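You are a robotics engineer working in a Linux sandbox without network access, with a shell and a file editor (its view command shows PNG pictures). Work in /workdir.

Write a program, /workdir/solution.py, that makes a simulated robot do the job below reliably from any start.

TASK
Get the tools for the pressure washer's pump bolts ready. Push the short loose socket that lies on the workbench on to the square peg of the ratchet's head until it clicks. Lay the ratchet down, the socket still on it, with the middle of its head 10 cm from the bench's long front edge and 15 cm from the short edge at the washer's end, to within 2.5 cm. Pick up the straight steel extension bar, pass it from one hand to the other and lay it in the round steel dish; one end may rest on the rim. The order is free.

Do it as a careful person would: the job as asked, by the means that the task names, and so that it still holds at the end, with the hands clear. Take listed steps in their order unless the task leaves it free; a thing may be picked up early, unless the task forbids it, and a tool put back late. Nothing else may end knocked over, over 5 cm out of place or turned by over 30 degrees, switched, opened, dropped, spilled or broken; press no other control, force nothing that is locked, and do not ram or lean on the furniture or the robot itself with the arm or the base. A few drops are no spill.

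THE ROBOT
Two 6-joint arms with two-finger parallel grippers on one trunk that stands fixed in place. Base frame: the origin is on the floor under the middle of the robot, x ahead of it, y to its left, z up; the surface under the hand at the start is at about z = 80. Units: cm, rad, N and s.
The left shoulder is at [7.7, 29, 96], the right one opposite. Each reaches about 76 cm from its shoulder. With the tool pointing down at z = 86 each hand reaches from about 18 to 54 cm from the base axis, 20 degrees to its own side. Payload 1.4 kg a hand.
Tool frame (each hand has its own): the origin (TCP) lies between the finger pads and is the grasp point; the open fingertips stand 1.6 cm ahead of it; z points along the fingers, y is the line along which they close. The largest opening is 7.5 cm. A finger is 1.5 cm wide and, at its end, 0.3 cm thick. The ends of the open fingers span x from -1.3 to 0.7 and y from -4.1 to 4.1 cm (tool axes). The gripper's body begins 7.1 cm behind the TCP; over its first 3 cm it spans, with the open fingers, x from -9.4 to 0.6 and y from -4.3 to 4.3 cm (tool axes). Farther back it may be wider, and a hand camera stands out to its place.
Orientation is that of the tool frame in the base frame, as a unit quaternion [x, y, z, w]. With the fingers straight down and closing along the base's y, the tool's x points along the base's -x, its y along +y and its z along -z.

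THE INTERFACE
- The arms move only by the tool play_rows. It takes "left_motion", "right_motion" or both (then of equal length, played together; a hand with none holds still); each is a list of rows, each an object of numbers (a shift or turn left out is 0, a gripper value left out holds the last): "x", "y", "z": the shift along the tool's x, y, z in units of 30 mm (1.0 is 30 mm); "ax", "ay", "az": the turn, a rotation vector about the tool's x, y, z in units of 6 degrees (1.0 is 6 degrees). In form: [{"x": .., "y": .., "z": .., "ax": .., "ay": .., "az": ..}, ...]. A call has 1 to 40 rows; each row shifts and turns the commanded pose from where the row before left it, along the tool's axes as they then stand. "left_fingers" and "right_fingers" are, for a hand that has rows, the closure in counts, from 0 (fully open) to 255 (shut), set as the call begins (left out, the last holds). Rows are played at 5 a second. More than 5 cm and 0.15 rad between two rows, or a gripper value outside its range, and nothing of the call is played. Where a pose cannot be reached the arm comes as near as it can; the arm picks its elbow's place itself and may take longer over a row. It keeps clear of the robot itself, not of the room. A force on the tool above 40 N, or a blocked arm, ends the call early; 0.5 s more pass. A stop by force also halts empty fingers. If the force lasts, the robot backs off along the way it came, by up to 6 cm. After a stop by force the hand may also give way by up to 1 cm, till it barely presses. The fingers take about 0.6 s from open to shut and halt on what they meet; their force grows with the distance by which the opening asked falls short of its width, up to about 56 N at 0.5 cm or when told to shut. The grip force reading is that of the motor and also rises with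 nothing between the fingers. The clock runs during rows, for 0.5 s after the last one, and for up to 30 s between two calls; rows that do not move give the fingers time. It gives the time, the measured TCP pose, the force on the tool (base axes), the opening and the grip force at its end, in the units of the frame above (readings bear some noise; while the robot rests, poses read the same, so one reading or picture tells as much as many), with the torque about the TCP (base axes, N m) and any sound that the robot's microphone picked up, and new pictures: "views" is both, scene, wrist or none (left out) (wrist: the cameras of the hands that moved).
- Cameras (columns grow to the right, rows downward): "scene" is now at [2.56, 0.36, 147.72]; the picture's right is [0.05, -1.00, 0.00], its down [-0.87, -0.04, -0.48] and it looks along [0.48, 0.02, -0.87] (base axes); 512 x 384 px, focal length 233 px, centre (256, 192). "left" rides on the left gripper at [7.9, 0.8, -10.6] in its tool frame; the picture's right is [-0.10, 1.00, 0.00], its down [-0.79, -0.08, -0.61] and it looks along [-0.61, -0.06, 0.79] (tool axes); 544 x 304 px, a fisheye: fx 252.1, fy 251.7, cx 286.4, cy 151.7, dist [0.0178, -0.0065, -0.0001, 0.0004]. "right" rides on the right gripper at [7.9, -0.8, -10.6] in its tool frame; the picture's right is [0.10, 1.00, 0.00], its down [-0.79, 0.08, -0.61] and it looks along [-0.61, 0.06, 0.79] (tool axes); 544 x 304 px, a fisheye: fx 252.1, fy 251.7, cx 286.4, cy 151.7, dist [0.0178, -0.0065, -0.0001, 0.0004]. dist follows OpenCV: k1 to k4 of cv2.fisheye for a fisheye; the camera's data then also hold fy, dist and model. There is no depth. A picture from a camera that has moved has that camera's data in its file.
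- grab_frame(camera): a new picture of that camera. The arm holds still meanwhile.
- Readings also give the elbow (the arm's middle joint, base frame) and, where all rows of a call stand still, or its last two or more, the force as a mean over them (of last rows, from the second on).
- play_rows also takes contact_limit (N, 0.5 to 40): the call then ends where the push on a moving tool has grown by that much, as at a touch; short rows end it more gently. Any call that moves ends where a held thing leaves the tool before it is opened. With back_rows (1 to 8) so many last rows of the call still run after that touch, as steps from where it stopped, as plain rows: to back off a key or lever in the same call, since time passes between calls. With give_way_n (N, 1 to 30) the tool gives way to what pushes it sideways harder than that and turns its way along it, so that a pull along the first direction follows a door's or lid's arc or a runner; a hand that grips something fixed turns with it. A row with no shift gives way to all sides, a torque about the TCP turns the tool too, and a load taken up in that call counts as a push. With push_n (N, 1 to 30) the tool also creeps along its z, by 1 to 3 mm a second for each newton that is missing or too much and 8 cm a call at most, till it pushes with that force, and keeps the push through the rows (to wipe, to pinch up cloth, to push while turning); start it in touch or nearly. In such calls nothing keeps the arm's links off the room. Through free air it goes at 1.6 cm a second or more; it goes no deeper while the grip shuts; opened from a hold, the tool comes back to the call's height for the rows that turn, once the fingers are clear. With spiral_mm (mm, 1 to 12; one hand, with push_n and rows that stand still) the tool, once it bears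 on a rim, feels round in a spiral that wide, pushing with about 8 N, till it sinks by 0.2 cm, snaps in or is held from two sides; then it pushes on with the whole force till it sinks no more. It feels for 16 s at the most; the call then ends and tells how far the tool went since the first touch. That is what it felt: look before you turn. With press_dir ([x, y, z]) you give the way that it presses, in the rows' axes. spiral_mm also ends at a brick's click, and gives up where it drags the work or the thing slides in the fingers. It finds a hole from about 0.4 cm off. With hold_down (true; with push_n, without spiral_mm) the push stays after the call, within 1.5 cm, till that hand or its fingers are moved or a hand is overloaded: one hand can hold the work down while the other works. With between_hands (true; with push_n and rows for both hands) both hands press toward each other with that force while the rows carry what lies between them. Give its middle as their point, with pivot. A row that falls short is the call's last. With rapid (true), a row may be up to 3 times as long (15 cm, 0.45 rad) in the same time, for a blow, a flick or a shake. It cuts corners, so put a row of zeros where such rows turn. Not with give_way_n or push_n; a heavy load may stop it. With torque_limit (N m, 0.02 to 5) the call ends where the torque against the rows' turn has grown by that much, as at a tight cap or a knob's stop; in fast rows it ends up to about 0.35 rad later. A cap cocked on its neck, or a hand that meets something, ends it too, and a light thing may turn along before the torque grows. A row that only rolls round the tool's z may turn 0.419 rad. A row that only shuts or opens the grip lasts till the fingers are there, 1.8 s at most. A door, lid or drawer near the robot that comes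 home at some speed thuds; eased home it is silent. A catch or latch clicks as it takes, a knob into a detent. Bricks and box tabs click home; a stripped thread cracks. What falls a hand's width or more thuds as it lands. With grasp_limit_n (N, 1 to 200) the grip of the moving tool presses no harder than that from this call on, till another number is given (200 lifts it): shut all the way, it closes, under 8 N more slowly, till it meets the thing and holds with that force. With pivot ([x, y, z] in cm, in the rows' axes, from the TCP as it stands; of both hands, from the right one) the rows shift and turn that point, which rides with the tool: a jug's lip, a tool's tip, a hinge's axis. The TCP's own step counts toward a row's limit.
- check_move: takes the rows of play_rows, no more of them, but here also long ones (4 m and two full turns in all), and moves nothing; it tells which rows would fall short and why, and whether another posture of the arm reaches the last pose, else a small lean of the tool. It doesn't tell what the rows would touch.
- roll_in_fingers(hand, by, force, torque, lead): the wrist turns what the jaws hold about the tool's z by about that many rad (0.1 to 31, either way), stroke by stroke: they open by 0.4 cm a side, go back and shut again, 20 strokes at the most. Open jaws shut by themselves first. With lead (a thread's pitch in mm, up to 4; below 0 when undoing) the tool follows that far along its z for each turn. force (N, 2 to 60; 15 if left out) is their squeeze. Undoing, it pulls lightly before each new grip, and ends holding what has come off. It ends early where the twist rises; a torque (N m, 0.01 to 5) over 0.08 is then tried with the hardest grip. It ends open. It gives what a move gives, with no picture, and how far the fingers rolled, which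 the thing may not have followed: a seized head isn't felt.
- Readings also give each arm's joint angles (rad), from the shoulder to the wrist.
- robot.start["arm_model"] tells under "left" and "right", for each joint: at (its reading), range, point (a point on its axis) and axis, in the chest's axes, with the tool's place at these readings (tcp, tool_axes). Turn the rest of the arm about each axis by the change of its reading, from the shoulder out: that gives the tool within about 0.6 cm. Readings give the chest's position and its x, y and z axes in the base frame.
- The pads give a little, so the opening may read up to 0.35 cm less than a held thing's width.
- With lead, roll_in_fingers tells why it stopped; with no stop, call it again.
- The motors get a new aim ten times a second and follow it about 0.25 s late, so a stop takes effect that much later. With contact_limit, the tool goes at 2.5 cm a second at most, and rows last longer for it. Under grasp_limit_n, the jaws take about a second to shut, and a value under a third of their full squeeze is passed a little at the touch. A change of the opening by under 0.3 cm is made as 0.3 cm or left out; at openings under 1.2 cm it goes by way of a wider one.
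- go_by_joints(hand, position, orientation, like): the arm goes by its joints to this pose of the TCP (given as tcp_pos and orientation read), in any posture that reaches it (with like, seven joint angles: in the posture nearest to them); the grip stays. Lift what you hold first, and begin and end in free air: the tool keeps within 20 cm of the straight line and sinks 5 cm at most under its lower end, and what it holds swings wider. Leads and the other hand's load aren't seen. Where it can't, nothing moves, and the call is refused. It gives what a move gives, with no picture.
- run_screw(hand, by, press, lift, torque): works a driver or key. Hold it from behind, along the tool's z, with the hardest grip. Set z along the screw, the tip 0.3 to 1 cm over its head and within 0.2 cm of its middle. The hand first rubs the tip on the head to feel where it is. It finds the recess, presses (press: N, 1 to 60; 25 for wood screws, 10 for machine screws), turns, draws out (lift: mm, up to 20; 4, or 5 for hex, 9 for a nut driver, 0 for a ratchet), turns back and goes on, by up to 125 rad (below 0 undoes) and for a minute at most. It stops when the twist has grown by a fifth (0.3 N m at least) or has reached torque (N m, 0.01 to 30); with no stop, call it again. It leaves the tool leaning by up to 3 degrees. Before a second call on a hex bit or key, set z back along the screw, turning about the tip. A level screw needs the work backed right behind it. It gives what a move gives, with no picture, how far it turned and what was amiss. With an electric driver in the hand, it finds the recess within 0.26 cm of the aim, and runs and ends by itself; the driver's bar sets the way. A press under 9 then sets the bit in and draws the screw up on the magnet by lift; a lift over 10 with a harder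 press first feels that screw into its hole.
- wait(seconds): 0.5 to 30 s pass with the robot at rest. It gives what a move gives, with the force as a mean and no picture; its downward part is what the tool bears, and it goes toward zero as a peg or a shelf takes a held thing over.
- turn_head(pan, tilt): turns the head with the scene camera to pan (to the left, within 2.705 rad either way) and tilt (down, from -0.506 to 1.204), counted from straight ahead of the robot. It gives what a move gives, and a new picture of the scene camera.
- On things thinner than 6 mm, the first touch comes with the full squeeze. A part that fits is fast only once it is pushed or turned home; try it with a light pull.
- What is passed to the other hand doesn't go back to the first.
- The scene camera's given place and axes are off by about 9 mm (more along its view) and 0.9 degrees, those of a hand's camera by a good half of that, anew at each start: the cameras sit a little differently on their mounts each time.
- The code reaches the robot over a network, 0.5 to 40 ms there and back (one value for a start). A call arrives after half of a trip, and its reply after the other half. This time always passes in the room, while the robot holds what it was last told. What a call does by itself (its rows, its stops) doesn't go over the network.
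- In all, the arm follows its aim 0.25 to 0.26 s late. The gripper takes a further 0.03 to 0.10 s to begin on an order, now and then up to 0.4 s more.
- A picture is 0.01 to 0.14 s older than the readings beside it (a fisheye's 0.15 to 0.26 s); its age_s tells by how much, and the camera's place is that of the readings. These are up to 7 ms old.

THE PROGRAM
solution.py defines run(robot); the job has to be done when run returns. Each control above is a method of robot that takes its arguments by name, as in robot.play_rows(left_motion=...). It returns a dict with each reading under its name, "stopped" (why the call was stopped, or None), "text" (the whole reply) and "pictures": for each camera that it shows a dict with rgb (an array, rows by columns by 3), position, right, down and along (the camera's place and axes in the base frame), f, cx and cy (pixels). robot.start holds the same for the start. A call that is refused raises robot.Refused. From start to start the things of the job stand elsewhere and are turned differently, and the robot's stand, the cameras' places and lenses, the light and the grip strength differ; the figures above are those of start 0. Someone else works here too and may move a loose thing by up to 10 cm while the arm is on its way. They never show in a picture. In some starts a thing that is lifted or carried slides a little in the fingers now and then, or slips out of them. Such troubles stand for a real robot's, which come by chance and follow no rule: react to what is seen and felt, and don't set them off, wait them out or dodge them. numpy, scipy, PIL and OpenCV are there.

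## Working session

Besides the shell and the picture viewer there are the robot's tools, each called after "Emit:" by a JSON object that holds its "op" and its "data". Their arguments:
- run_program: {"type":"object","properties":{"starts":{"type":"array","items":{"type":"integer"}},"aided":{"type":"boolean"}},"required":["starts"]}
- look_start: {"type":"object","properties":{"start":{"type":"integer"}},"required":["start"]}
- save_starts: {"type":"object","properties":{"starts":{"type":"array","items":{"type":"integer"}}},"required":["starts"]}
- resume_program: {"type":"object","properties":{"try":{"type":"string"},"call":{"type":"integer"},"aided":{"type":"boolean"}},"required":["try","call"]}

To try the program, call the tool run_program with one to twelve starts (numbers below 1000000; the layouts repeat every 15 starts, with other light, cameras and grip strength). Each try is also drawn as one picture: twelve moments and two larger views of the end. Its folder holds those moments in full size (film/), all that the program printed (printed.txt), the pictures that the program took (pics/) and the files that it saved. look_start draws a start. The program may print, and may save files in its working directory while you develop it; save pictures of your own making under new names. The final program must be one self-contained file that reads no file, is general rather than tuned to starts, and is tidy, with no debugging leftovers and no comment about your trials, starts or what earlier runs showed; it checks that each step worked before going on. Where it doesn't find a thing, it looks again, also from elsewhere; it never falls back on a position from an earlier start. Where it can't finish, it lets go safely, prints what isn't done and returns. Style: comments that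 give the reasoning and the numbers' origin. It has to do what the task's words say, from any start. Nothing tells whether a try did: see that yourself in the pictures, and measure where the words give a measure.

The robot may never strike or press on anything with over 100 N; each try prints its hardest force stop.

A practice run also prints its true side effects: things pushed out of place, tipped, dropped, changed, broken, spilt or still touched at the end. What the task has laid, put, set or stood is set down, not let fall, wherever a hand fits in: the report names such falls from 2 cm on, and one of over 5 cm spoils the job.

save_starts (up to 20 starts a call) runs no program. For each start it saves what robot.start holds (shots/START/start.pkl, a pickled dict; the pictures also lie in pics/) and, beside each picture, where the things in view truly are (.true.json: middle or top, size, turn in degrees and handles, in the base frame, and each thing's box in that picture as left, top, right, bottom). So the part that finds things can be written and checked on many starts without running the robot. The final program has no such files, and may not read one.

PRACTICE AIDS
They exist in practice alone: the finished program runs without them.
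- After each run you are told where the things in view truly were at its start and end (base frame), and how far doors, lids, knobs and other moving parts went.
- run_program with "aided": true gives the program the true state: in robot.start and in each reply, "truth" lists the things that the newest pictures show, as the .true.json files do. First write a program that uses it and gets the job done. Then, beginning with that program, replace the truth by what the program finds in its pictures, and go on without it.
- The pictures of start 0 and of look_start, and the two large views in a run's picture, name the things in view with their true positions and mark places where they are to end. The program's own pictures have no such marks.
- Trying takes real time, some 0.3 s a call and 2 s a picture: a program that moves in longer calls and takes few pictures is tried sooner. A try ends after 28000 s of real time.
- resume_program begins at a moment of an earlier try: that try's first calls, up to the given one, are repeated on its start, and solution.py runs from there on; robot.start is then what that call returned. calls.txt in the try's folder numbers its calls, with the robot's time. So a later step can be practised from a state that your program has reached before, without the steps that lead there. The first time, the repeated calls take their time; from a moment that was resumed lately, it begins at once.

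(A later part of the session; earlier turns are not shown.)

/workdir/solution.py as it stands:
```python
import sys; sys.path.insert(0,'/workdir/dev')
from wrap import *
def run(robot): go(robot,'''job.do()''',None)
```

Emit:
{"op": "run_program", "data": {"starts": [794892,579088,823019,94203,491812,764292,272188,51209,15435,158106,666573,591532]}}

```text
start 794892: the program ran to its end; ended at 315 s after 123 calls; force stops 0; side effects: none; picture: runs/054_start794892/film.png
truly, at the start (base frame, cm): ratchet middle [47.6, 10.6, 81.6], turned -90.0 degrees; workbench top [68.2, -42.4, 80.0], turned -90.0 degrees; extension bar middle [31.8, -13.8, 80.7], turned -91.0 degrees; steel parts dish middle [49.0, -12.0, 82.1], turned -90.0 degrees; socket middle [35.0, 5.0, 81.3], turned -90.0 degrees; pump bolt middle [64.5, 18.8, 80.6], turned -138.0 degrees; right washer wheel middle [68.5, -11.4, 95.3], turned to 0.0 degrees (shut 0.0, open 360.0)
truly, at the end (base frame, cm): ratchet middle [34.0, 23.5, 81.6], turned -61.0 degrees; workbench top [68.2, -42.4, 80.0], turned -90.0 degrees; extension bar middle [47.9, -12.1, 83.6], turned 119.0 degrees; steel parts dish middle [49.0, -12.0, 82.1], turned -90.0 degrees; socket middle [37.3, 16.1, 83.3], turned -61.0 degrees; spanner middle [57.5, -42.0, 80.4], turned -86.0 degrees
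truly, parts that move: right washer wheel turns from 0 (shut) to 360 (open) degrees: 0 at the start, 0 to 0 on the way, 0 at the end; old pump inlet nut turns from 0 (shut) to 360 (open) degrees: -0 at the start, -0 to -0 on the way, -0 at the end; right engine lug slides from 0 (shut) to 0 (open) mm: 0 at the start, 0 to 0 on the way, 0 at the end

start 579088: the program ran to its end; ended at 317 s after 123 calls; force stops 0; side effects: none; picture: runs/054_start579088/film.png
truly, at the start (base frame, cm): ratchet middle [51.5, 0.2, 81.6], turned -90.0 degrees; workbench top [78.2, -52.4, 80.0], turned -90.0 degrees; extension bar middle [41.8, -23.8, 80.7], turned -91.0 degrees; steel parts dish middle [59.0, -22.0, 82.1], turned -90.0 degrees; socket middle [45.0, -5.0, 81.3], turned -90.0 degrees
truly, at the end (base frame, cm): ratchet middle [43.2, 13.7, 81.6], turned -62.0 degrees; workbench top [78.2, -52.4, 80.0], turned -90.0 degrees; extension bar middle [57.2, -21.7, 83.7], turned -175.0 degrees; steel parts dish middle [59.0, -22.0, 82.1], turned -90.0 degrees; socket middle [46.5, 6.2, 83.3], turned -61.0 degrees
truly, parts that move: right washer wheel turns from 0 (shut) to 360 (open) degrees: 0 at the start, 0 to 0 on the way, 0 at the end; old pump inlet nut turns from 0 (shut) to 360 (open) degrees: -0 at the start, -0 to -0 on the way, -0 at the end; right engine lug slides from 0 (shut) to 0 (open) mm: 0 at the start, 0 to 0 on the way, 0 at the end

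start 823019: the program ran to its end; ended at 315 s after 134 calls; force stops 0; side effects: none; picture: runs/054_start823019/film.png
truly, at the start (base frame, cm): ratchet middle [51.2, 8.6, 81.6], turned -90.0 degrees; workbench top [73.2, -47.4, 80.0], turned -90.0 degrees; extension bar middle [36.8, -18.8, 80.7], turned -91.0 degrees; steel parts dish middle [54.0, -17.0, 82.1], turned -90.0 degrees; socket middle [40.0, 0.0, 81.3], turned -90.0 degrees; right washer wheel middle [73.5, -16.4, 95.3], turned to 0.0 degrees (shut 0.0, open 360.0)
truly, at the end (base frame, cm): ratchet middle [38.3, 18.6, 81.6], turned -61.0 degrees; workbench top [73.2, -47.4, 80.0], turned -90.0 degrees; extension bar middle [52.4, -17.3, 83.7], turned 117.0 degrees; steel parts dish middle [54.0, -17.0, 82.1], turned -90.0 degrees; socket middle [41.7, 11.2, 83.3], turned -60.0 degrees; spanner middle [62.5, -47.0, 80.4], turned -86.0 degrees
truly, parts that move: right washer wheel turns from 0 (shut) to 360 (open) degrees: 0 at the start, 0 to 0 on the way, 0 at the end; old pump inlet nut turns from 0 (shut) to 360 (open) degrees: -0 at the start, -0 to -0 on the way, -0 at the end; right engine lug slides from 0 (shut) to 0 (open) mm: 0 at the start, 0 to 0 on the way, 0 at the end; oil filler neck slides from 0 (shut) to 0 (open) mm: -0 at the start, -0 to -0 on the way, -0 at the end

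start 94203: the program ran to its end; ended at 320 s after 121 calls; force stops 0; side effects: none; picture: runs/054_start94203/film.png
truly, at the start (base frame, cm): ratchet middle [52.5, -0.6, 81.6], turned -90.0 degrees; workbench top [78.2, -52.4, 80.0], turned -90.0 degrees; extension bar middle [41.8, -23.8, 80.7], turned -91.0 degrees; steel parts dish middle [59.0, -22.0, 82.1], turned -90.0 degrees; socket middle [45.0, -5.0, 81.3], turned -90.0 degrees
truly, at the end (base frame, cm): ratchet middle [43.2, 13.4, 81.6], turned -61.0 degrees; workbench top [78.2, -52.4, 80.0], turned -90.0 degrees; extension bar middle [57.6, -21.5, 83.7], turned -107.0 degrees; steel parts dish middle [59.0, -22.0, 82.1], turned -90.0 degrees; socket middle [46.5, 6.0, 83.3], turned -61.0 degrees
truly, parts that move: right washer wheel turns from 0 (shut) to 360 (open) degrees: 0 at the start, 0 to 0 on the way, 0 at the end; old pump inlet nut turns from 0 (shut) to 360 (open) degrees: -0 at the start, -0 to -0 on the way, -0 at the end; right engine lug slides from 0 (shut) to 0 (open) mm: 0 at the start, 0 to 0 on the way, 0 at the end

start 491812: the program ran to its end; ended at 324 s after 125 calls; force stops 0; side effects: none; picture: runs/054_start491812/film.png
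truly, at the start (base frame, cm): ratchet middle [55.9, 6.1, 81.6], turned -90.0 degrees; workbench top [78.2, -47.4, 80.0], turned -90.0 degrees; extension bar middle [41.8, -18.8, 80.7], turned -91.0 degrees; steel parts dish middle [59.0, -17.0, 82.1], turned -90.0 degrees; socket middle [45.0, 0.0, 81.3], turned -90.0 degrees
truly, at the end (base frame, cm): ratchet middle [43.1, 18.4, 81.6], turned -62.0 degrees; workbench top [78.2, -47.4, 80.0], turned -90.0 degrees; extension bar middle [57.5, -17.3, 83.7], turned 117.0 degrees; steel parts dish middle [59.0, -17.0, 82.1], turned -90.0 degrees; socket middle [46.3, 11.0, 83.3], turned -62.0 degrees
truly, parts that move: right washer wheel turns from 0 (shut) to 360 (open) degrees: 0 at the start, 0 to 0 on the way, 0 at the end; old pump inlet nut turns from 0 (shut) to 360 (open) degrees: -0 at the start, -0 to -0 on the way, -0 at the end; right engine lug slides from 0 (shut) to 0 (open) mm: 0 at the start, 0 to 0 on the way, 0 at the end; oil filler neck slides from 0 (shut) to 0 (open) mm: -0 at the start, -0 to -0 on the way, -0 at the end

start 764292: the program ran to its end; ended at 316 s after 122 calls; force stops 0; side effects: none; picture: runs/054_start764292/film.png
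truly, at the start (base frame, cm): ratchet middle [47.6, 10.6, 81.6], turned -90.0 degrees; workbench top [68.2, -42.4, 80.0], turned -90.0 degrees; extension bar middle [31.8, -13.8, 80.7], turned -91.0 degrees; steel parts dish middle [49.0, -12.0, 82.1], turned -90.0 degrees; socket middle [35.0, 5.0, 81.3], turned -90.0 degrees; pump bolt middle [64.5, 18.8, 80.6], turned -138.0 degrees; right washer wheel middle [68.5, -11.4, 95.3], turned to 0.0 degrees (shut 0.0, open 360.0)
truly, at the end (base frame, cm): ratchet middle [33.9, 23.4, 81.6], turned -61.0 degrees; workbench top [68.2, -42.4, 80.0], turned -90.0 degrees; extension bar middle [47.5, -12.0, 83.7], turned 120.0 degrees; steel parts dish middle [49.0, -12.0, 82.1], turned -90.0 degrees; socket middle [37.3, 16.0, 83.3], turned -60.0 degrees; spanner middle [57.5, -42.0, 80.4], turned -86.0 degrees
truly, parts that move: right washer wheel turns from 0 (shut) to 360 (open) degrees: 0 at the start, 0 to 0 on the way, 0 at the end; old pump inlet nut turns from 0 (shut) to 360 (open) degrees: -0 at the start, -0 to -0 on the way, -0 at the end; right engine lug slides from 0 (shut) to 0 (open) mm: 0 at the start, 0 to 0 on the way, 0 at the end

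start 272188: the program ran to its end; ended at 317 s after 122 calls; force stops 0; side effects: none; picture: runs/054_start272188/film.png
truly, at the start (base frame, cm): ratchet middle [51.5, 0.2, 81.6], turned -90.0 degrees; workbench top [78.2, -52.4, 80.0], turned -90.0 degrees; extension bar middle [41.8, -23.8, 80.7], turned -91.0 degrees; steel parts dish middle [59.0, -22.0, 82.1], turned -90.0 degrees; socket middle [45.0, -5.0, 81.3], turned -90.0 degrees
truly, at the end (base frame, cm): ratchet middle [43.1, 13.5, 81.6], turned -61.0 degrees; workbench top [78.2, -52.4, 80.0], turned -90.0 degrees; extension bar middle [57.2, -21.8, 83.7], turned 117.0 degrees; steel parts dish middle [59.0, -22.0, 82.1], turned -90.0 degrees; socket middle [46.5, 6.1, 83.3], turned -61.0 degrees
truly, parts that move: right washer wheel turns from 0 (shut) to 360 (open) degrees: 0 at the start, 0 to 0 on the way, 0 at the end; old pump inlet nut turns from 0 (shut) to 360 (open) degrees: -0 at the start, -0 to -0 on the way, -0 at the end; right engine lug slides from 0 (shut) to 0 (open) mm: 0 at the start, 0 to 0 on the way, 0 at the end

start 51209: the program ran to its end; ended at 315 s after 135 calls; force stops 0; side effects: none; picture: runs/054_start51209/film.png
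truly, at the start (base frame, cm): ratchet middle [51.2, 8.6, 81.6], turned -90.0 degrees; workbench top [73.2, -47.4, 80.0], turned -90.0 degrees; extension bar middle [36.8, -18.8, 80.7], turned -91.0 degrees; steel parts dish middle [54.0, -17.0, 82.1], turned -90.0 degrees; socket middle [40.0, 0.0, 81.3], turned -90.0 degrees; pump bolt middle [69.5, 13.8, 80.6], turned -138.0 degrees; right washer wheel middle [73.5, -16.4, 95.3], turned to 0.0 degrees (shut 0.0, open 360.0)
truly, at the end (base frame, cm): ratchet middle [38.5, 18.5, 81.6], turned -61.0 degrees; workbench top [73.2, -47.4, 80.0], turned -90.0 degrees; extension bar middle [52.6, -17.1, 83.7], turned 117.0 degrees; steel parts dish middle [54.0, -17.0, 82.1], turned -90.0 degrees; socket middle [41.9, 11.1, 83.3], turned -61.0 degrees; spanner middle [62.5, -47.0, 80.4], turned -86.0 degrees
truly, parts that move: right washer wheel turns from 0 (shut) to 360 (open) degrees: 0 at the start, 0 to 0 on the way, 0 at the end; old pump inlet nut turns from 0 (shut) to 360 (open) degrees: -0 at the start, -0 to -0 on the way, -0 at the end; right engine lug slides from 0 (shut) to 0 (open) mm: 0 at the start, 0 to 0 on the way, 0 at the end; oil filler neck slides from 0 (shut) to 0 (open) mm: -0 at the start, -0 to -0 on the way, -0 at the end

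start 15435: the program ran to its end; ended at 346 s after 145 calls; force stops 0; side effects: none; picture: runs/054_start15435/film.png
truly, at the start (base frame, cm): ratchet middle [46.1, 7.4, 81.6], turned -90.0 degrees; workbench top [68.2, -47.4, 80.0], turned -90.0 degrees; extension bar middle [31.8, -18.8, 80.7], turned -91.0 degrees; steel parts dish middle [49.0, -17.0, 82.1], turned -90.0 degrees; socket middle [35.0, 0.0, 81.3], turned -90.0 degrees; right washer wheel middle [68.5, -16.4, 95.3], turned to 0.0 degrees (shut 0.0, open 360.0); pump bolt middle [64.5, 13.8, 80.6], turned -138.0 degrees
truly, at the end (base frame, cm): ratchet middle [33.4, 18.4, 81.6], turned -62.0 degrees; workbench top [68.2, -47.4, 80.0], turned -90.0 degrees; extension bar middle [48.5, -25.8, 83.7], turned 114.0 degrees; steel parts dish middle [50.1, -25.8, 82.1], turned -92.0 degrees; socket middle [36.6, 10.9, 83.3], turned -61.0 degrees; spanner middle [57.5, -47.0, 80.4], turned -86.0 degrees
truly, parts that move: right washer wheel turns from 0 (shut) to 360 (open) degrees: 0 at the start, 0 to 0 on the way, 0 at the end; old pump inlet nut turns from 0 (shut) to 360 (open) degrees: -0 at the start, -0 to -0 on the way, -0 at the end; right engine lug slides from 0 (shut) to 0 (open) mm: 0 at the start, 0 to 0 on the way, 0 at the end; oil filler neck slides from 0 (shut) to 0 (open) mm: -0 at the start, -0 to -0 on the way, -0 at the end

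start 158106: the program ran to its end; ended at 311 s after 122 calls; force stops 0; side effects: none; picture: runs/054_start158106/film.png
truly, at the start (base frame, cm): ratchet middle [44.9, 9.5, 81.6], turned -90.0 degrees; workbench top [68.2, -42.4, 80.0], turned -90.0 degrees; extension bar middle [31.8, -13.8, 80.7], turned -91.0 degrees; steel parts dish middle [49.0, -12.0, 82.1], turned -90.0 degrees; socket middle [35.0, 5.0, 81.3], turned -90.0 degrees; pump bolt middle [64.5, 18.8, 80.6], turned -138.0 degrees; right washer wheel middle [68.5, -11.4, 95.3], turned to 0.0 degrees (shut 0.0, open 360.0)
truly, at the end (base frame, cm): ratchet middle [33.3, 23.3, 81.6], turned -61.0 degrees; workbench top [68.2, -42.4, 80.0], turned -90.0 degrees; extension bar middle [46.8, -12.1, 83.6], turned -170.0 degrees; steel parts dish middle [49.0, -12.0, 82.1], turned -90.0 degrees; socket middle [36.7, 15.9, 83.3], turned -60.0 degrees; spanner middle [57.5, -42.0, 80.4], turned -86.0 degrees
truly, parts that move: right washer wheel turns from 0 (shut) to 360 (open) degrees: 0 at the start, 0 to 0 on the way, 0 at the end; old pump inlet nut turns from 0 (shut) to 360 (open) degrees: -0 at the start, -0 to -0 on the way, -0 at the end; right engine lug slides from 0 (shut) to 0 (open) mm: 0 at the start, 0 to 0 on the way, 0 at the end; oil filler neck slides from 0 (shut) to 0 (open) mm: -0 at the start, -0 to -0 on the way, -0 at the end

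start 666573: the program ran to its end; ended at 321 s after 124 calls; force stops 0; side effects: none; picture: runs/054_start666573/film.png
truly, at the start (base frame, cm): ratchet middle [52.5, -0.6, 81.6], turned -90.0 degrees; workbench top [78.2, -52.4, 80.0], turned -90.0 degrees; extension bar middle [41.8, -23.8, 80.7], turned -91.0 degrees; steel parts dish middle [59.0, -22.0, 82.1], turned -90.0 degrees; socket middle [45.0, -5.0, 81.3], turned -90.0 degrees
truly, at the end (base frame, cm): ratchet middle [43.2, 13.8, 81.6], turned -62.0 degrees; workbench top [78.2, -52.4, 80.0], turned -90.0 degrees; extension bar middle [57.1, -21.8, 83.7], turned 115.0 degrees; steel parts dish middle [59.0, -22.0, 82.1], turned -90.0 degrees; socket middle [46.4, 6.3, 83.3], turned -62.0 degrees
truly, parts that move: right washer wheel turns from 0 (shut) to 360 (open) degrees: 0 at the start, 0 to 0 on the way, 0 at the end; right engine lug slides from 0 (shut) to 0 (open) mm: 0 at the start, 0 to 0 on the way, 0 at the end; old pump inlet nut turns from 0 (shut) to 360 (open) degrees: -0 at the start, -0 to -0 on the way, -0 at the end

start 591532: the program ran to its end; ended at 314 s after 121 calls; force stops 0; side effects: none; picture: runs/054_start591532/film.png
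truly, at the start (base frame, cm): ratchet middle [55.9, 6.1, 81.6], turned -90.0 degrees; workbench top [78.2, -47.4, 80.0], turned -90.0 degrees; extension bar middle [41.8, -18.8, 80.7], turned -91.0 degrees; steel parts dish middle [59.0, -17.0, 82.1], turned -90.0 degrees; socket middle [45.0, 0.0, 81.3], turned -90.0 degrees
truly, at the end (base frame, cm): ratchet middle [42.9, 18.4, 81.6], turned -61.0 degrees; workbench top [78.2, -47.4, 80.0], turned -90.0 degrees; extension bar middle [57.9, -17.0, 83.7], turned 116.0 degrees; steel parts dish middle [59.0, -17.0, 82.1], turned -90.0 degrees; socket middle [46.3, 11.0, 83.3], turned -62.0 degrees
truly, parts that move: right washer wheel turns from 0 (shut) to 360 (open) degrees: 0 at the start, 0 to 0 on the way, 0 at the end; old pump inlet nut turns from 0 (shut) to 360 (open) degrees: -0 at the start, -0 to -0 on the way, -0 at the end; right engine lug slides from 0 (shut) to 0 (open) mm: 0 at the start, 0 to 0 on the way, 0 at the end; oil filler neck slides from 0 (shut) to 0 (open) mm: -0 at the start, -0 to -0 on the way, -0 at the end
```

```bash
cd /workdir; for d in runs/054_*; do echo "$d heads $(grep -c '>>> find_head' $d/dev.txt) slides $(grep -c ' slide \[' $d/dev.txt) snap $(grep -c snap $d/dev.txt) | $(grep -h 'heard' $d/dev.txt | grep -v snap | tr '\n' ' ') $(grep -h 'Setback\|done' $d/dev.txt | tr '\n' ' ') $(grep -h 'in dish' $d/dev.txt | cut -c1-20)"; done; grep -n "still there\|locate dish\|stock\|>>>" runs/054_start15435/dev.txt | cut -c1-150
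```

```text
runs/054_start15435 heads 1 slides 1 snap 1 |  The job is done.  #141 in dish 0.86 []
runs/054_start158106 heads 1 slides 4 snap 1 |  The job is done.  #118 in dish 0.58 []
runs/054_start272188 heads 1 slides 3 snap 1 |  The job is done.  #118 in dish 0.62 []
runs/054_start491812 heads 1 slides 6 snap 1 |  The job is done.  #121 in dish 0.51 []
runs/054_start51209 heads 1 slides 2 snap 1 |  The job is done.  #131 in dish 0.51 []
runs/054_start579088 heads 1 slides 5 snap 1 |  The job is done.  #119 in dish 0.53 []
runs/054_start591532 heads 1 slides 1 snap 1 |  The job is done.  #117 in dish 0.52 []
runs/054_start666573 heads 1 slides 5 snap 1 |  The job is done.  #120 in dish 0.61 []
runs/054_start764292 heads 1 slides 3 snap 1 |  The job is done.  #118 in dish 0.61 []
runs/054_start794892 heads 1 slides 4 snap 1 |  The job is done.  #119 in dish 0.54 []
runs/054_start823019 heads 1 slides 3 snap 1 |  The job is done.  #130 in dish 0.53 []
runs/054_start94203 heads 1 slides 6 snap 1 |  The job is done.  #117 in dish 0.7 []
2:#16 stock dish [ 48.86 -17.02  80.  ] 0.0 0.35
3:#16 stock ratchet [46.11  6.42 80.  ] -90.75 0.69
4:#16 stock extension bar [ 32.27 -18.91  80.  ] -4.38 0.71
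5:#16 stock socket [34.88  0.09 80.  ] 0.0 0.83
6:#16 >>> look_round t 46.4
9:#26 stock dish [ 49.86 -26.    80.  ] 0.0 0.65
10:#26 stock ratchet [46.02  6.29 80.  ] -90.88 0.67
11:#26 stock extension bar [ 32.2  -18.94  80.  ] -5.12 0.69
12:#26 stock socket [34.84  0.04 80.  ] 0.0 0.84
13:#26 >>> fit_socket_on t 104.6
20:#38 >>> take_ratchet t 138.4
27:#55 >>> find_head t 172.3
36:#71 >>> lay_ratchet t 212.6
41:#84 >>> look_round t 236.0
43:#86 still there dish 0.55 0.3
44:#86 still there ratchet 0.59 0.31
45:#86 still there extension bar 0.54 0.25
46:#86 >>> fetch_bar t 244.1
69:#114 >>> pass_bar t 269.7
75:#128 >>> lay_bar t 302.6
79:#131 locate dish [ 49.51 -26.27  80.  ] 0.0 0.75 []
85:#141 locate dish [ 49.71 -26.32  80.  ] 0.0 0.65 []
87:#142 >>> look_round t 334.0
89:#143 still there dish 0.54 0.08
90:#143 still there ratchet 0.58 0.71
93:#144 >>> clear_hands t 338.6
```

View /workdir/runs/054_start15435/film.png

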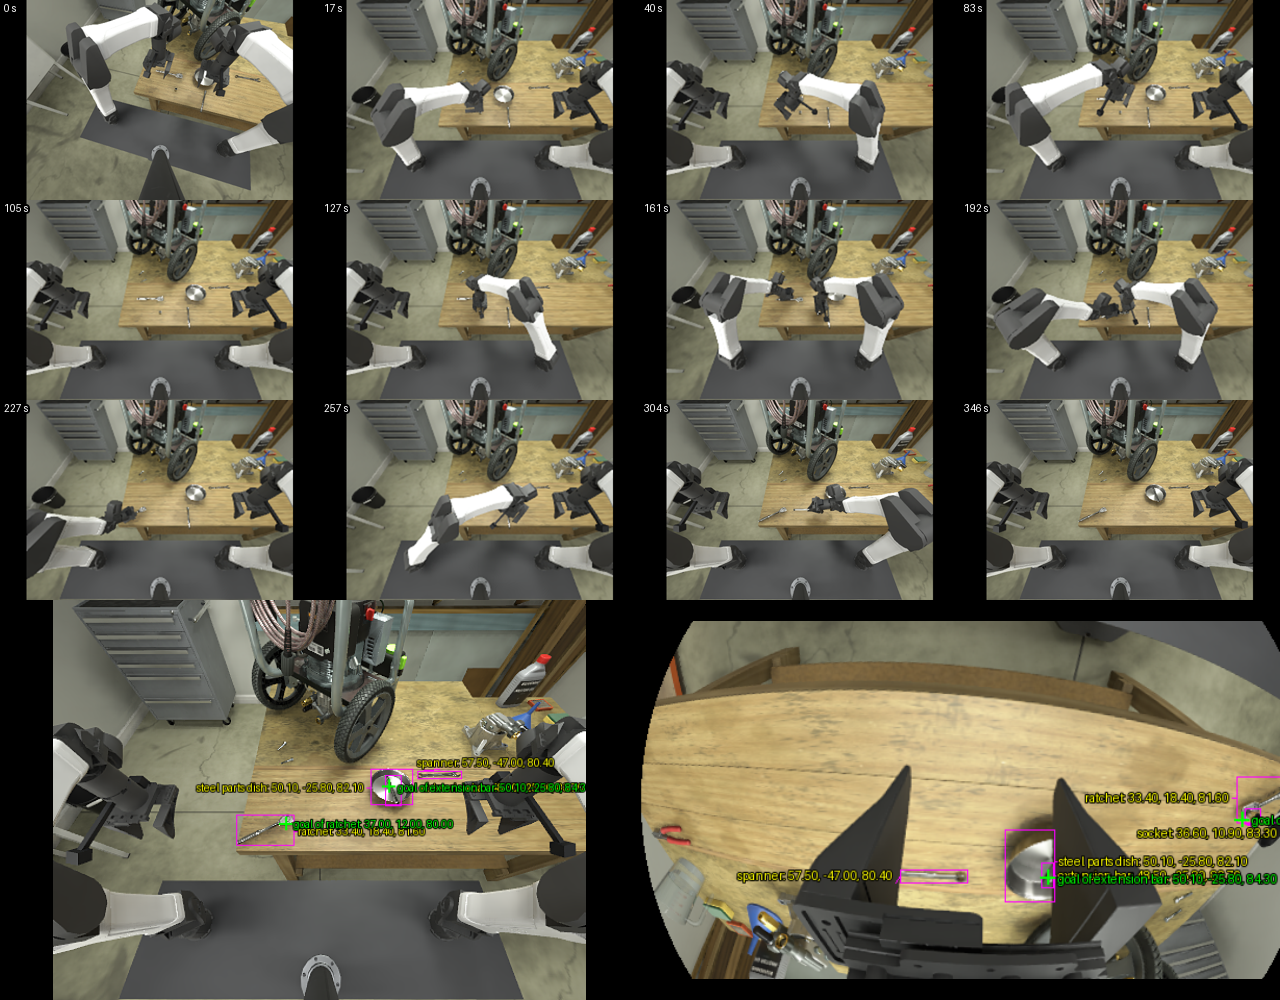

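```bash
cd /workdir && python dev/final.py /workdir/solution.py && cp solution.py old/final_v2.py && grep -n -i "import\|open(\|print(\|truth\|trial\|start [0-9]\|earlier\|debug" solution.py; python -c "
import random; random.seed(7)
print([random.randrange(1000,60000)*15+m for m in (1,2,4,5,8,9,10,11,12,13,14,7)])
"
```

```text
unused def run
1867 lines; over 110: []
14:import cv2
15:import numpy as np
16:from scipy import ndimage
17:from scipy.spatial.transform import Rotation
647:                for trial in (x + move, x - move):
648:                    value = score(trial)
650:                        x, best = trial, value
1841:            print(f"Setback: {trouble}.")
1863:        print("Not done: " + "; ".join(undone) + "." if undone else "The job is done.")
[333331, 163292, 403129, 654890, 62468, 86214, 822355, 541796, 107532, 374488, 587909, 72022]
```

Emit:
{"op": "run_program", "data": {"starts": [333331,163292,403129,654890,62468,86214,822355,541796,107532,374488,587909,72022]}}

```text
start 333331: the program ran to its end; ended at 298 s after 118 calls; force stops 1, the hardest at 40 N; side effects: none; picture: runs/055_start333331/film.png
truly, at the start (base frame, cm): ratchet middle [47.8, 12.6, 81.6], turned -90.0 degrees; workbench top [73.2, -42.3, 80.0], turned -90.0 degrees; extension bar middle [36.9, -13.8, 80.7], turned -91.0 degrees; steel parts dish middle [54.0, -12.0, 82.1], turned -90.0 degrees; socket middle [40.0, 5.0, 81.3], turned -90.0 degrees; pump bolt middle [69.5, 18.8, 80.6], turned -138.0 degrees
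truly, at the end (base frame, cm): ratchet middle [38.3, 23.5, 81.6], turned -61.0 degrees; workbench top [73.2, -42.3, 80.0], turned -90.0 degrees; extension bar middle [52.4, -12.2, 83.7], turned 121.0 degrees; steel parts dish middle [54.0, -12.0, 82.1], turned -90.0 degrees; socket middle [41.7, 16.1, 83.3], turned -61.0 degrees; spanner middle [62.5, -42.0, 80.4], turned -86.0 degrees
truly, parts that move: right washer wheel turns from 0 (shut) to 360 (open) degrees: 0 at the start, 0 to 0 on the way, 0 at the end; old pump inlet nut turns from 0 (shut) to 360 (open) degrees: -0 at the start, -0 to -0 on the way, -0 at the end; right engine lug slides from 0 (shut) to 0 (open) mm: 0 at the start, 0 to 0 on the way, 0 at the end
The job is done.

start 163292: the program ran to its end; ended at 313 s after 129 calls; force stops 0; side effects: none; picture: runs/055_start163292/film.png
truly, at the start (base frame, cm): ratchet middle [48.3, 4.9, 81.6], turned -90.0 degrees; workbench top [73.2, -47.4, 80.0], turned -90.0 degrees; extension bar middle [36.8, -18.8, 80.7], turned -91.0 degrees; steel parts dish middle [54.0, -17.0, 82.1], turned -90.0 degrees; socket middle [40.0, 0.0, 81.3], turned -90.0 degrees; right washer wheel middle [73.5, -16.4, 95.3], turned to 0.0 degrees (shut 0.0, open 360.0)
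truly, at the end (base frame, cm): ratchet middle [38.6, 18.6, 81.6], turned -62.0 degrees; workbench top [73.2, -47.4, 80.0], turned -90.0 degrees; extension bar middle [52.7, -16.8, 83.7], turned 119.0 degrees; steel parts dish middle [54.0, -17.0, 82.1], turned -90.0 degrees; socket middle [41.8, 11.3, 83.3], turned -62.0 degrees; spanner middle [62.5, -47.0, 80.4], turned -86.0 degrees
truly, parts that move: right washer wheel turns from 0 (shut) to 360 (open) degrees: 0 at the start, 0 to 0 on the way, 0 at the end; old pump inlet nut turns from 0 (shut) to 360 (open) degrees: -0 at the start, -0 to -0 on the way, -0 at the end; right engine lug slides from 0 (shut) to 0 (open) mm: 0 at the start, 0 to 0 on the way, 0 at the end
The job is done.

start 403129: the program ran to its end; ended at 301 s after 125 calls; force stops 0; side effects: none; picture: runs/055_start403129/film.png
truly, at the start (base frame, cm): ratchet middle [52.2, 7.4, 81.6], turned -90.0 degrees; workbench top [73.2, -47.4, 80.0], turned -90.0 degrees; extension bar middle [36.8, -18.8, 80.7], turned -91.0 degrees; steel parts dish middle [54.0, -17.0, 82.1], turned -90.0 degrees; socket middle [40.0, 0.0, 81.3], turned -90.0 degrees; right washer wheel middle [73.5, -16.4, 95.3], turned to 0.0 degrees (shut 0.0, open 360.0)
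truly, at the end (base frame, cm): ratchet middle [38.3, 18.5, 81.6], turned -62.0 degrees; workbench top [73.2, -47.4, 80.0], turned -90.0 degrees; extension bar middle [52.6, -17.0, 83.7], turned 117.0 degrees; steel parts dish middle [54.0, -17.0, 82.1], turned -90.0 degrees; socket middle [41.5, 11.1, 83.3], turned -61.0 degrees; spanner middle [62.5, -47.0, 80.4], turned -86.0 degrees
truly, parts that move: right washer wheel turns from 0 (shut) to 360 (open) degrees: 0 at the start, 0 to 0 on the way, 0 at the end; old pump inlet nut turns from 0 (shut) to 360 (open) degrees: -0 at the start, -0 to -0 on the way, -0 at the end; right engine lug slides from 0 (shut) to 0 (open) mm: 0 at the start, 0 to 0 on the way, 0 at the end
The job is done.

start 654890: the program ran to its end; ended at 298 s after 121 calls; force stops 0; side effects: none; picture: runs/055_start654890/film.png
truly, at the start (base frame, cm): ratchet middle [46.3, 4.4, 81.6], turned -90.0 degrees; workbench top [73.2, -52.4, 80.0], turned -90.0 degrees; extension bar middle [36.8, -23.8, 80.7], turned -91.0 degrees; steel parts dish middle [54.0, -22.0, 82.1], turned -90.0 degrees; socket middle [40.0, -5.0, 81.3], turned -90.0 degrees
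truly, at the end (base frame, cm): ratchet middle [38.1, 13.1, 81.6], turned -60.0 degrees; workbench top [73.2, -52.4, 80.0], turned -90.0 degrees; extension bar middle [52.5, -22.1, 83.7], turned 115.0 degrees; steel parts dish middle [54.0, -22.0, 82.1], turned -90.0 degrees; socket middle [41.5, 5.8, 83.3], turned -61.0 degrees
truly, parts that move: right washer wheel turns from 0 (shut) to 360 (open) degrees: 0 at the start, 0 to 0 on the way, 0 at the end; old pump inlet nut turns from 0 (shut) to 360 (open) degrees: -0 at the start, -0 to -0 on the way, -0 at the end
The job is done.

start 62468: the program ran to its end; ended at 306 s after 125 calls; force stops 0; side effects: none; picture: runs/055_start62468/film.png
truly, at the start (base frame, cm): ratchet middle [45.1, 4.1, 81.6], turned -90.0 degrees; workbench top [73.2, -47.4, 80.0], turned -90.0 degrees; extension bar middle [36.8, -18.8, 80.7], turned -91.0 degrees; steel parts dish middle [54.0, -17.0, 82.1], turned -90.0 degrees; socket middle [40.0, 0.0, 81.3], turned -90.0 degrees; pump bolt middle [69.5, 13.8, 80.6], turned -138.0 degrees; right washer wheel middle [73.5, -16.4, 95.3], turned to 0.0 degrees (shut 0.0, open 360.0)
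truly, at the end (base frame, cm): ratchet middle [37.9, 18.5, 81.6], turned -61.0 degrees; workbench top [73.2, -47.4, 80.0], turned -90.0 degrees; extension bar middle [52.7, -17.1, 83.7], turned 118.0 degrees; steel parts dish middle [54.0, -17.0, 82.1], turned -90.0 degrees; socket middle [41.2, 11.2, 83.3], turned -61.0 degrees; spanner middle [62.5, -47.0, 80.4], turned -86.0 degrees
truly, parts that move: right washer wheel turns from 0 (shut) to 360 (open) degrees: 0 at the start, 0 to 0 on the way, 0 at the end; old pump inlet nut turns from 0 (shut) to 360 (open) degrees: -0 at the start, -0 to -0 on the way, -0 at the end
The job is done.

start 86214: the program ran to its end; ended at 303 s after 122 calls; force stops 0; side effects: none; picture: runs/055_start86214/film.png
truly, at the start (base frame, cm): ratchet middle [53.0, 2.3, 81.6], turned -90.0 degrees; workbench top [73.2, -52.4, 80.0], turned -90.0 degrees; extension bar middle [36.8, -23.8, 80.7], turned -91.0 degrees; steel parts dish middle [54.0, -22.0, 82.1], turned -90.0 degrees; socket middle [40.0, -5.0, 81.3], turned -90.0 degrees; right washer wheel middle [73.5, -21.4, 95.3], turned to 0.0 degrees (shut 0.0, open 360.0)
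truly, at the end (base frame, cm): ratchet middle [38.5, 13.5, 81.6], turned -62.0 degrees; workbench top [73.2, -52.4, 80.0], turned -90.0 degrees; extension bar middle [52.1, -21.9, 83.7], turned 117.0 degrees; steel parts dish middle [54.0, -22.0, 82.1], turned -90.0 degrees; socket middle [41.8, 6.1, 83.3], turned -61.0 degrees; spanner middle [62.5, -52.0, 80.4], turned -86.0 degrees
truly, parts that move: right washer wheel turns from 0 (shut) to 360 (open) degrees: 0 at the start, 0 to 0 on the way, 0 at the end; old pump inlet nut turns from 0 (shut) to 360 (open) degrees: -0 at the start, -0 to -0 on the way, -0 at the end; right engine lug slides from 0 (shut) to 0 (open) mm: 0 at the start, 0 to 0 on the way, 0 at the end
The job is done.

start 822355: the program ran to its end; ended at 316 s after 126 calls; force stops 0; side effects: none; picture: runs/055_start822355/film.png
truly, at the start (base frame, cm): ratchet middle [45.2, 14.8, 81.6], turned -90.0 degrees; workbench top [73.2, -42.3, 80.0], turned -90.0 degrees; extension bar middle [36.9, -13.8, 80.7], turned -91.0 degrees; steel parts dish middle [54.0, -12.0, 82.1], turned -90.0 degrees; socket middle [40.0, 5.0, 81.3], turned -90.0 degrees
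truly, at the end (base frame, cm): ratchet middle [38.4, 23.4, 81.6], turned -60.0 degrees; workbench top [73.2, -42.3, 80.0], turned -90.0 degrees; extension bar middle [52.6, -11.9, 83.7], turned 119.0 degrees; steel parts dish middle [54.0, -12.0, 82.1], turned -90.0 degrees; socket middle [41.8, 16.1, 83.3], turned -60.0 degrees
truly, parts that move: right washer wheel turns from 0 (shut) to 360 (open) degrees: 0 at the start, 0 to 0 on the way, 0 at the end; old pump inlet nut turns from 0 (shut) to 360 (open) degrees: -0 at the start, -0 to -0 on the way, -0 at the end
The job is done.

start 541796: the program ran to its end; ended at 298 s after 123 calls; force stops 0; side effects: none; picture: runs/055_start541796/film.png
truly, at the start (base frame, cm): ratchet middle [43.5, 3.9, 81.6], turned -90.0 degrees; workbench top [73.2, -47.3, 80.0], turned -90.0 degrees; extension bar middle [36.9, -18.8, 80.7], turned -91.0 degrees; steel parts dish middle [54.0, -17.0, 82.1], turned -90.0 degrees; socket middle [40.0, 0.0, 81.3], turned -90.0 degrees; right washer wheel middle [73.5, -16.3, 95.3], turned to 0.0 degrees (shut 0.0, open 360.0)
truly, at the end (base frame, cm): ratchet middle [38.5, 18.3, 81.6], turned -62.0 degrees; workbench top [73.2, -47.3, 80.0], turned -90.0 degrees; extension bar middle [52.6, -16.9, 83.7], turned 118.0 degrees; steel parts dish middle [54.0, -17.0, 82.1], turned -90.0 degrees; socket middle [41.7, 10.9, 83.3], turned -61.0 degrees; spanner middle [62.5, -47.0, 80.4], turned -86.0 degrees
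truly, parts that move: right washer wheel turns from 0 (shut) to 360 (open) degrees: 0 at the start, 0 to 0 on the way, 0 at the end; old pump inlet nut turns from 0 (shut) to 360 (open) degrees: -0 at the start, -0 to -0 on the way, -0 at the end; right engine lug slides from 0 (shut) to 0 (open) mm: 0 at the start, 0 to 0 on the way, 0 at the end
The job is done.

start 107532: the program ran to its end; ended at 304 s after 124 calls; force stops 0; side effects: none; picture: runs/055_start107532/film.png
truly, at the start (base frame, cm): ratchet middle [47.6, 10.6, 81.6], turned -90.0 degrees; workbench top [68.2, -42.4, 80.0], turned -90.0 degrees; extension bar middle [31.8, -13.8, 80.7], turned -91.0 degrees; steel parts dish middle [49.0, -12.0, 82.1], turned -90.0 degrees; socket middle [35.0, 5.0, 81.3], turned -90.0 degrees; pump bolt middle [64.5, 18.8, 80.6], turned -138.0 degrees; right washer wheel middle [68.5, -11.4, 95.3], turned to 0.0 degrees (shut 0.0, open 360.0)
truly, at the end (base frame, cm): ratchet middle [33.6, 23.4, 81.6], turned -60.0 degrees; workbench top [68.2, -42.4, 80.0], turned -90.0 degrees; extension bar middle [47.5, -12.2, 83.7], turned 121.0 degrees; steel parts dish middle [49.0, -12.0, 82.1], turned -90.0 degrees; socket middle [37.0, 16.1, 83.3], turned -60.0 degrees; spanner middle [57.5, -42.0, 80.4], turned -86.0 degrees
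truly, parts that move: right washer wheel turns from 0 (shut) to 360 (open) degrees: 0 at the start, 0 to 0 on the way, 0 at the end; old pump inlet nut turns from 0 (shut) to 360 (open) degrees: -0 at the start, -0 to -0 on the way, -0 at the end; right engine lug slides from 0 (shut) to 0 (open) mm: 0 at the start, 0 to 0 on the way, 0 at the end
The job is done.

start 374488: the program ran to its end; ended at 308 s after 123 calls; force stops 0; side effects: none; picture: runs/055_start374488/film.png
truly, at the start (base frame, cm): ratchet middle [51.5, 0.2, 81.6], turned -90.0 degrees; workbench top [78.2, -52.4, 80.0], turned -90.0 degrees; extension bar middle [41.8, -23.8, 80.7], turned -91.0 degrees; steel parts dish middle [59.0, -22.0, 82.1], turned -90.0 degrees; socket middle [45.0, -5.0, 81.3], turned -90.0 degrees
truly, at the end (base frame, cm): ratchet middle [43.3, 13.5, 81.6], turned -62.0 degrees; workbench top [78.2, -52.4, 80.0], turned -90.0 degrees; extension bar middle [56.9, -22.0, 83.6], turned -175.0 degrees; steel parts dish middle [59.0, -22.0, 82.1], turned -90.0 degrees; socket middle [46.5, 6.1, 83.3], turned -62.0 degrees
truly, parts that move: right washer wheel turns from 0 (shut) to 360 (open) degrees: 0 at the start, 0 to 0 on the way, 0 at the end; old pump inlet nut turns from 0 (shut) to 360 (open) degrees: -0 at the start, -0 to -0 on the way, -0 at the end; right engine lug slides from 0 (shut) to 0 (open) mm: 0 at the start, 0 to 0 on the way, 0 at the end
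The job is done.

start 587909: the program ran to its end; ended at 303 s after 128 calls; force stops 0; side effects: none; picture: runs/055_start587909/film.png
truly, at the start (base frame, cm): ratchet middle [51.2, 8.6, 81.6], turned -90.0 degrees; workbench top [73.2, -47.4, 80.0], turned -90.0 degrees; extension bar middle [36.8, -18.8, 80.7], turned -91.0 degrees; steel parts dish middle [54.0, -17.0, 82.1], turned -90.0 degrees; socket middle [40.0, 0.0, 81.3], turned -90.0 degrees; pump bolt middle [69.5, 13.8, 80.6], turned -138.0 degrees; right washer wheel middle [73.5, -16.4, 95.3], turned to 0.0 degrees (shut 0.0, open 360.0)
truly, at the end (base frame, cm): ratchet middle [38.5, 18.5, 81.6], turned -62.0 degrees; workbench top [73.2, -47.4, 80.0], turned -90.0 degrees; extension bar middle [52.4, -17.2, 83.7], turned 118.0 degrees; steel parts dish middle [54.0, -17.0, 82.1], turned -90.0 degrees; socket middle [41.7, 11.1, 83.3], turned -61.0 degrees; spanner middle [62.5, -47.0, 80.4], turned -86.0 degrees
truly, parts that move: right washer wheel turns from 0 (shut) to 360 (open) degrees: 0 at the start, 0 to 0 on the way, 0 at the end; old pump inlet nut turns from 0 (shut) to 360 (open) degrees: -0 at the start, -0 to -0 on the way, -0 at the end; right engine lug slides from 0 (shut) to 0 (open) mm: 0 at the start, 0 to 0 on the way, 0 at the end; oil filler neck slides from 0 (shut) to 0 (open) mm: -0 at the start, -0 to -0 on the way, -0 at the end
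The job is done.

start 72022: the program ran to its end; ended at 313 s after 123 calls; force stops 0; side effects: none; picture: runs/055_start72022/film.png
truly, at the start (base frame, cm): ratchet middle [55.9, 6.1, 81.6], turned -90.0 degrees; workbench top [78.2, -47.4, 80.0], turned -90.0 degrees; extension bar middle [41.8, -18.8, 80.7], turned -91.0 degrees; steel parts dish middle [59.0, -17.0, 82.1], turned -90.0 degrees; socket middle [45.0, 0.0, 81.3], turned -90.0 degrees
truly, at the end (base frame, cm): ratchet middle [43.4, 18.3, 81.6], turned -60.0 degrees; workbench top [78.2, -47.4, 80.0], turned -90.0 degrees; extension bar middle [57.2, -17.1, 83.7], turned 117.0 degrees; steel parts dish middle [59.0, -17.0, 82.1], turned -90.0 degrees; socket middle [46.8, 11.0, 83.3], turned -61.0 degrees
truly, parts that move: right washer wheel turns from 0 (shut) to 360 (open) degrees: 0 at the start, 0 to 0 on the way, 0 at the end; old pump inlet nut turns from 0 (shut) to 360 (open) degrees: -0 at the start, -0 to -0 on the way, -0 at the end; right engine lug slides from 0 (shut) to 0 (open) mm: 0 at the start, 0 to 0 on the way, 0 at the end
The job is done.
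```

```bash
cd /workdir; grep -v "s play_rows$" runs/055_start333331/calls.txt; echo; paste <(awk '{print $1,$2}' runs/055_start333331/calls.txt) | awk 'NR>1{printf "%s:%.1f ", $1, $2-p} {p=$2}'; echo; ls runs/055_start333331/pics | grep png | tr '\n' ' '
```

```text
2 4.2 s turn_head
17 72.6 s grab_frame
19 79.2 s check_move
31 106.1 s check_move
76 199.7 s grab_frame
78 211.6 s check_move
92 235.1 s grab_frame
102 257.0 s grab_frame
105 265.9 s check_move
116 286.9 s grab_frame

2:1.0 3:3.5 4:2.4 5:2.8 6:2.9 7:2.7 8:3.1 9:2.8 10:3.2 11:2.4 12:2.8 13:3.0 14:2.6 15:3.0 16:2.8 17:28.4 18:5.5 19:1.1 20:3.0 21:1.9 22:1.5 23:0.7 24:0.8 25:0.7 26:1.9 27:1.1 28:2.8 29:3.6 30:4.2 31:4.7 32:4.2 33:2.1 34:1.6 35:1.1 36:1.9 37:1.5 38:1.1 39:0.7 40:0.7 41:3.4 42:0.7 43:1.9 44:1.6 45:1.5 46:0.7 47:3.1 48:3.4 49:4.5 50:1.1 51:2.6 52:2.0 53:1.1 54:3.6 55:3.5 56:4.5 57:1.9 58:2.0 59:1.1 60:4.2 61:1.6 62:1.1 63:1.1 64:1.0 65:3.9 66:0.7 67:0.7 68:0.8 69:1.7 70:1.3 71:1.7 72:2.4 73:1.1 74:3.9 75:7.3 76:0.0 77:5.8 78:6.1 79:2.8 80:2.0 81:1.5 82:0.9 83:0.8 84:0.7 85:0.7 86:1.3 87:1.9 88:1.8 89:1.1 90:0.7 91:7.3 92:0.0 93:5.0 94:2.9 95:2.3 96:0.8 97:2.1 98:1.7 99:2.4 100:1.1 101:3.6 102:0.0 103:1.1 104:5.8 105:2.0 106:2.2 107:2.1 108:0.7 109:1.5 110:1.2 111:1.7 112:2.3 113:1.4 114:2.4 115:5.5 116:0.0 117:3.2 118:7.4 
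000_left.png 000_right.png 000_scene.png 002_scene.png 003_left.png 004_left.png 006_left.png 007_left.png 009_left.png 010_left.png 013_right.png 015_right.png 016_right.png 018_right.png 019_right.png 021_right.png 024_scene.png 025_right.png 028_right.png 037_right.png 041_left.png 044_left.png 062_right.png 064_right.png 067_right.png 068_right.png 069_right.png 096_left.png 099_scene.png 100_left.png 103_left.png 117_scene.png 118_right.png 128_scene.png 129_right.png 130_right.png 141_right.png 144_scene.png 145_left.png 
```

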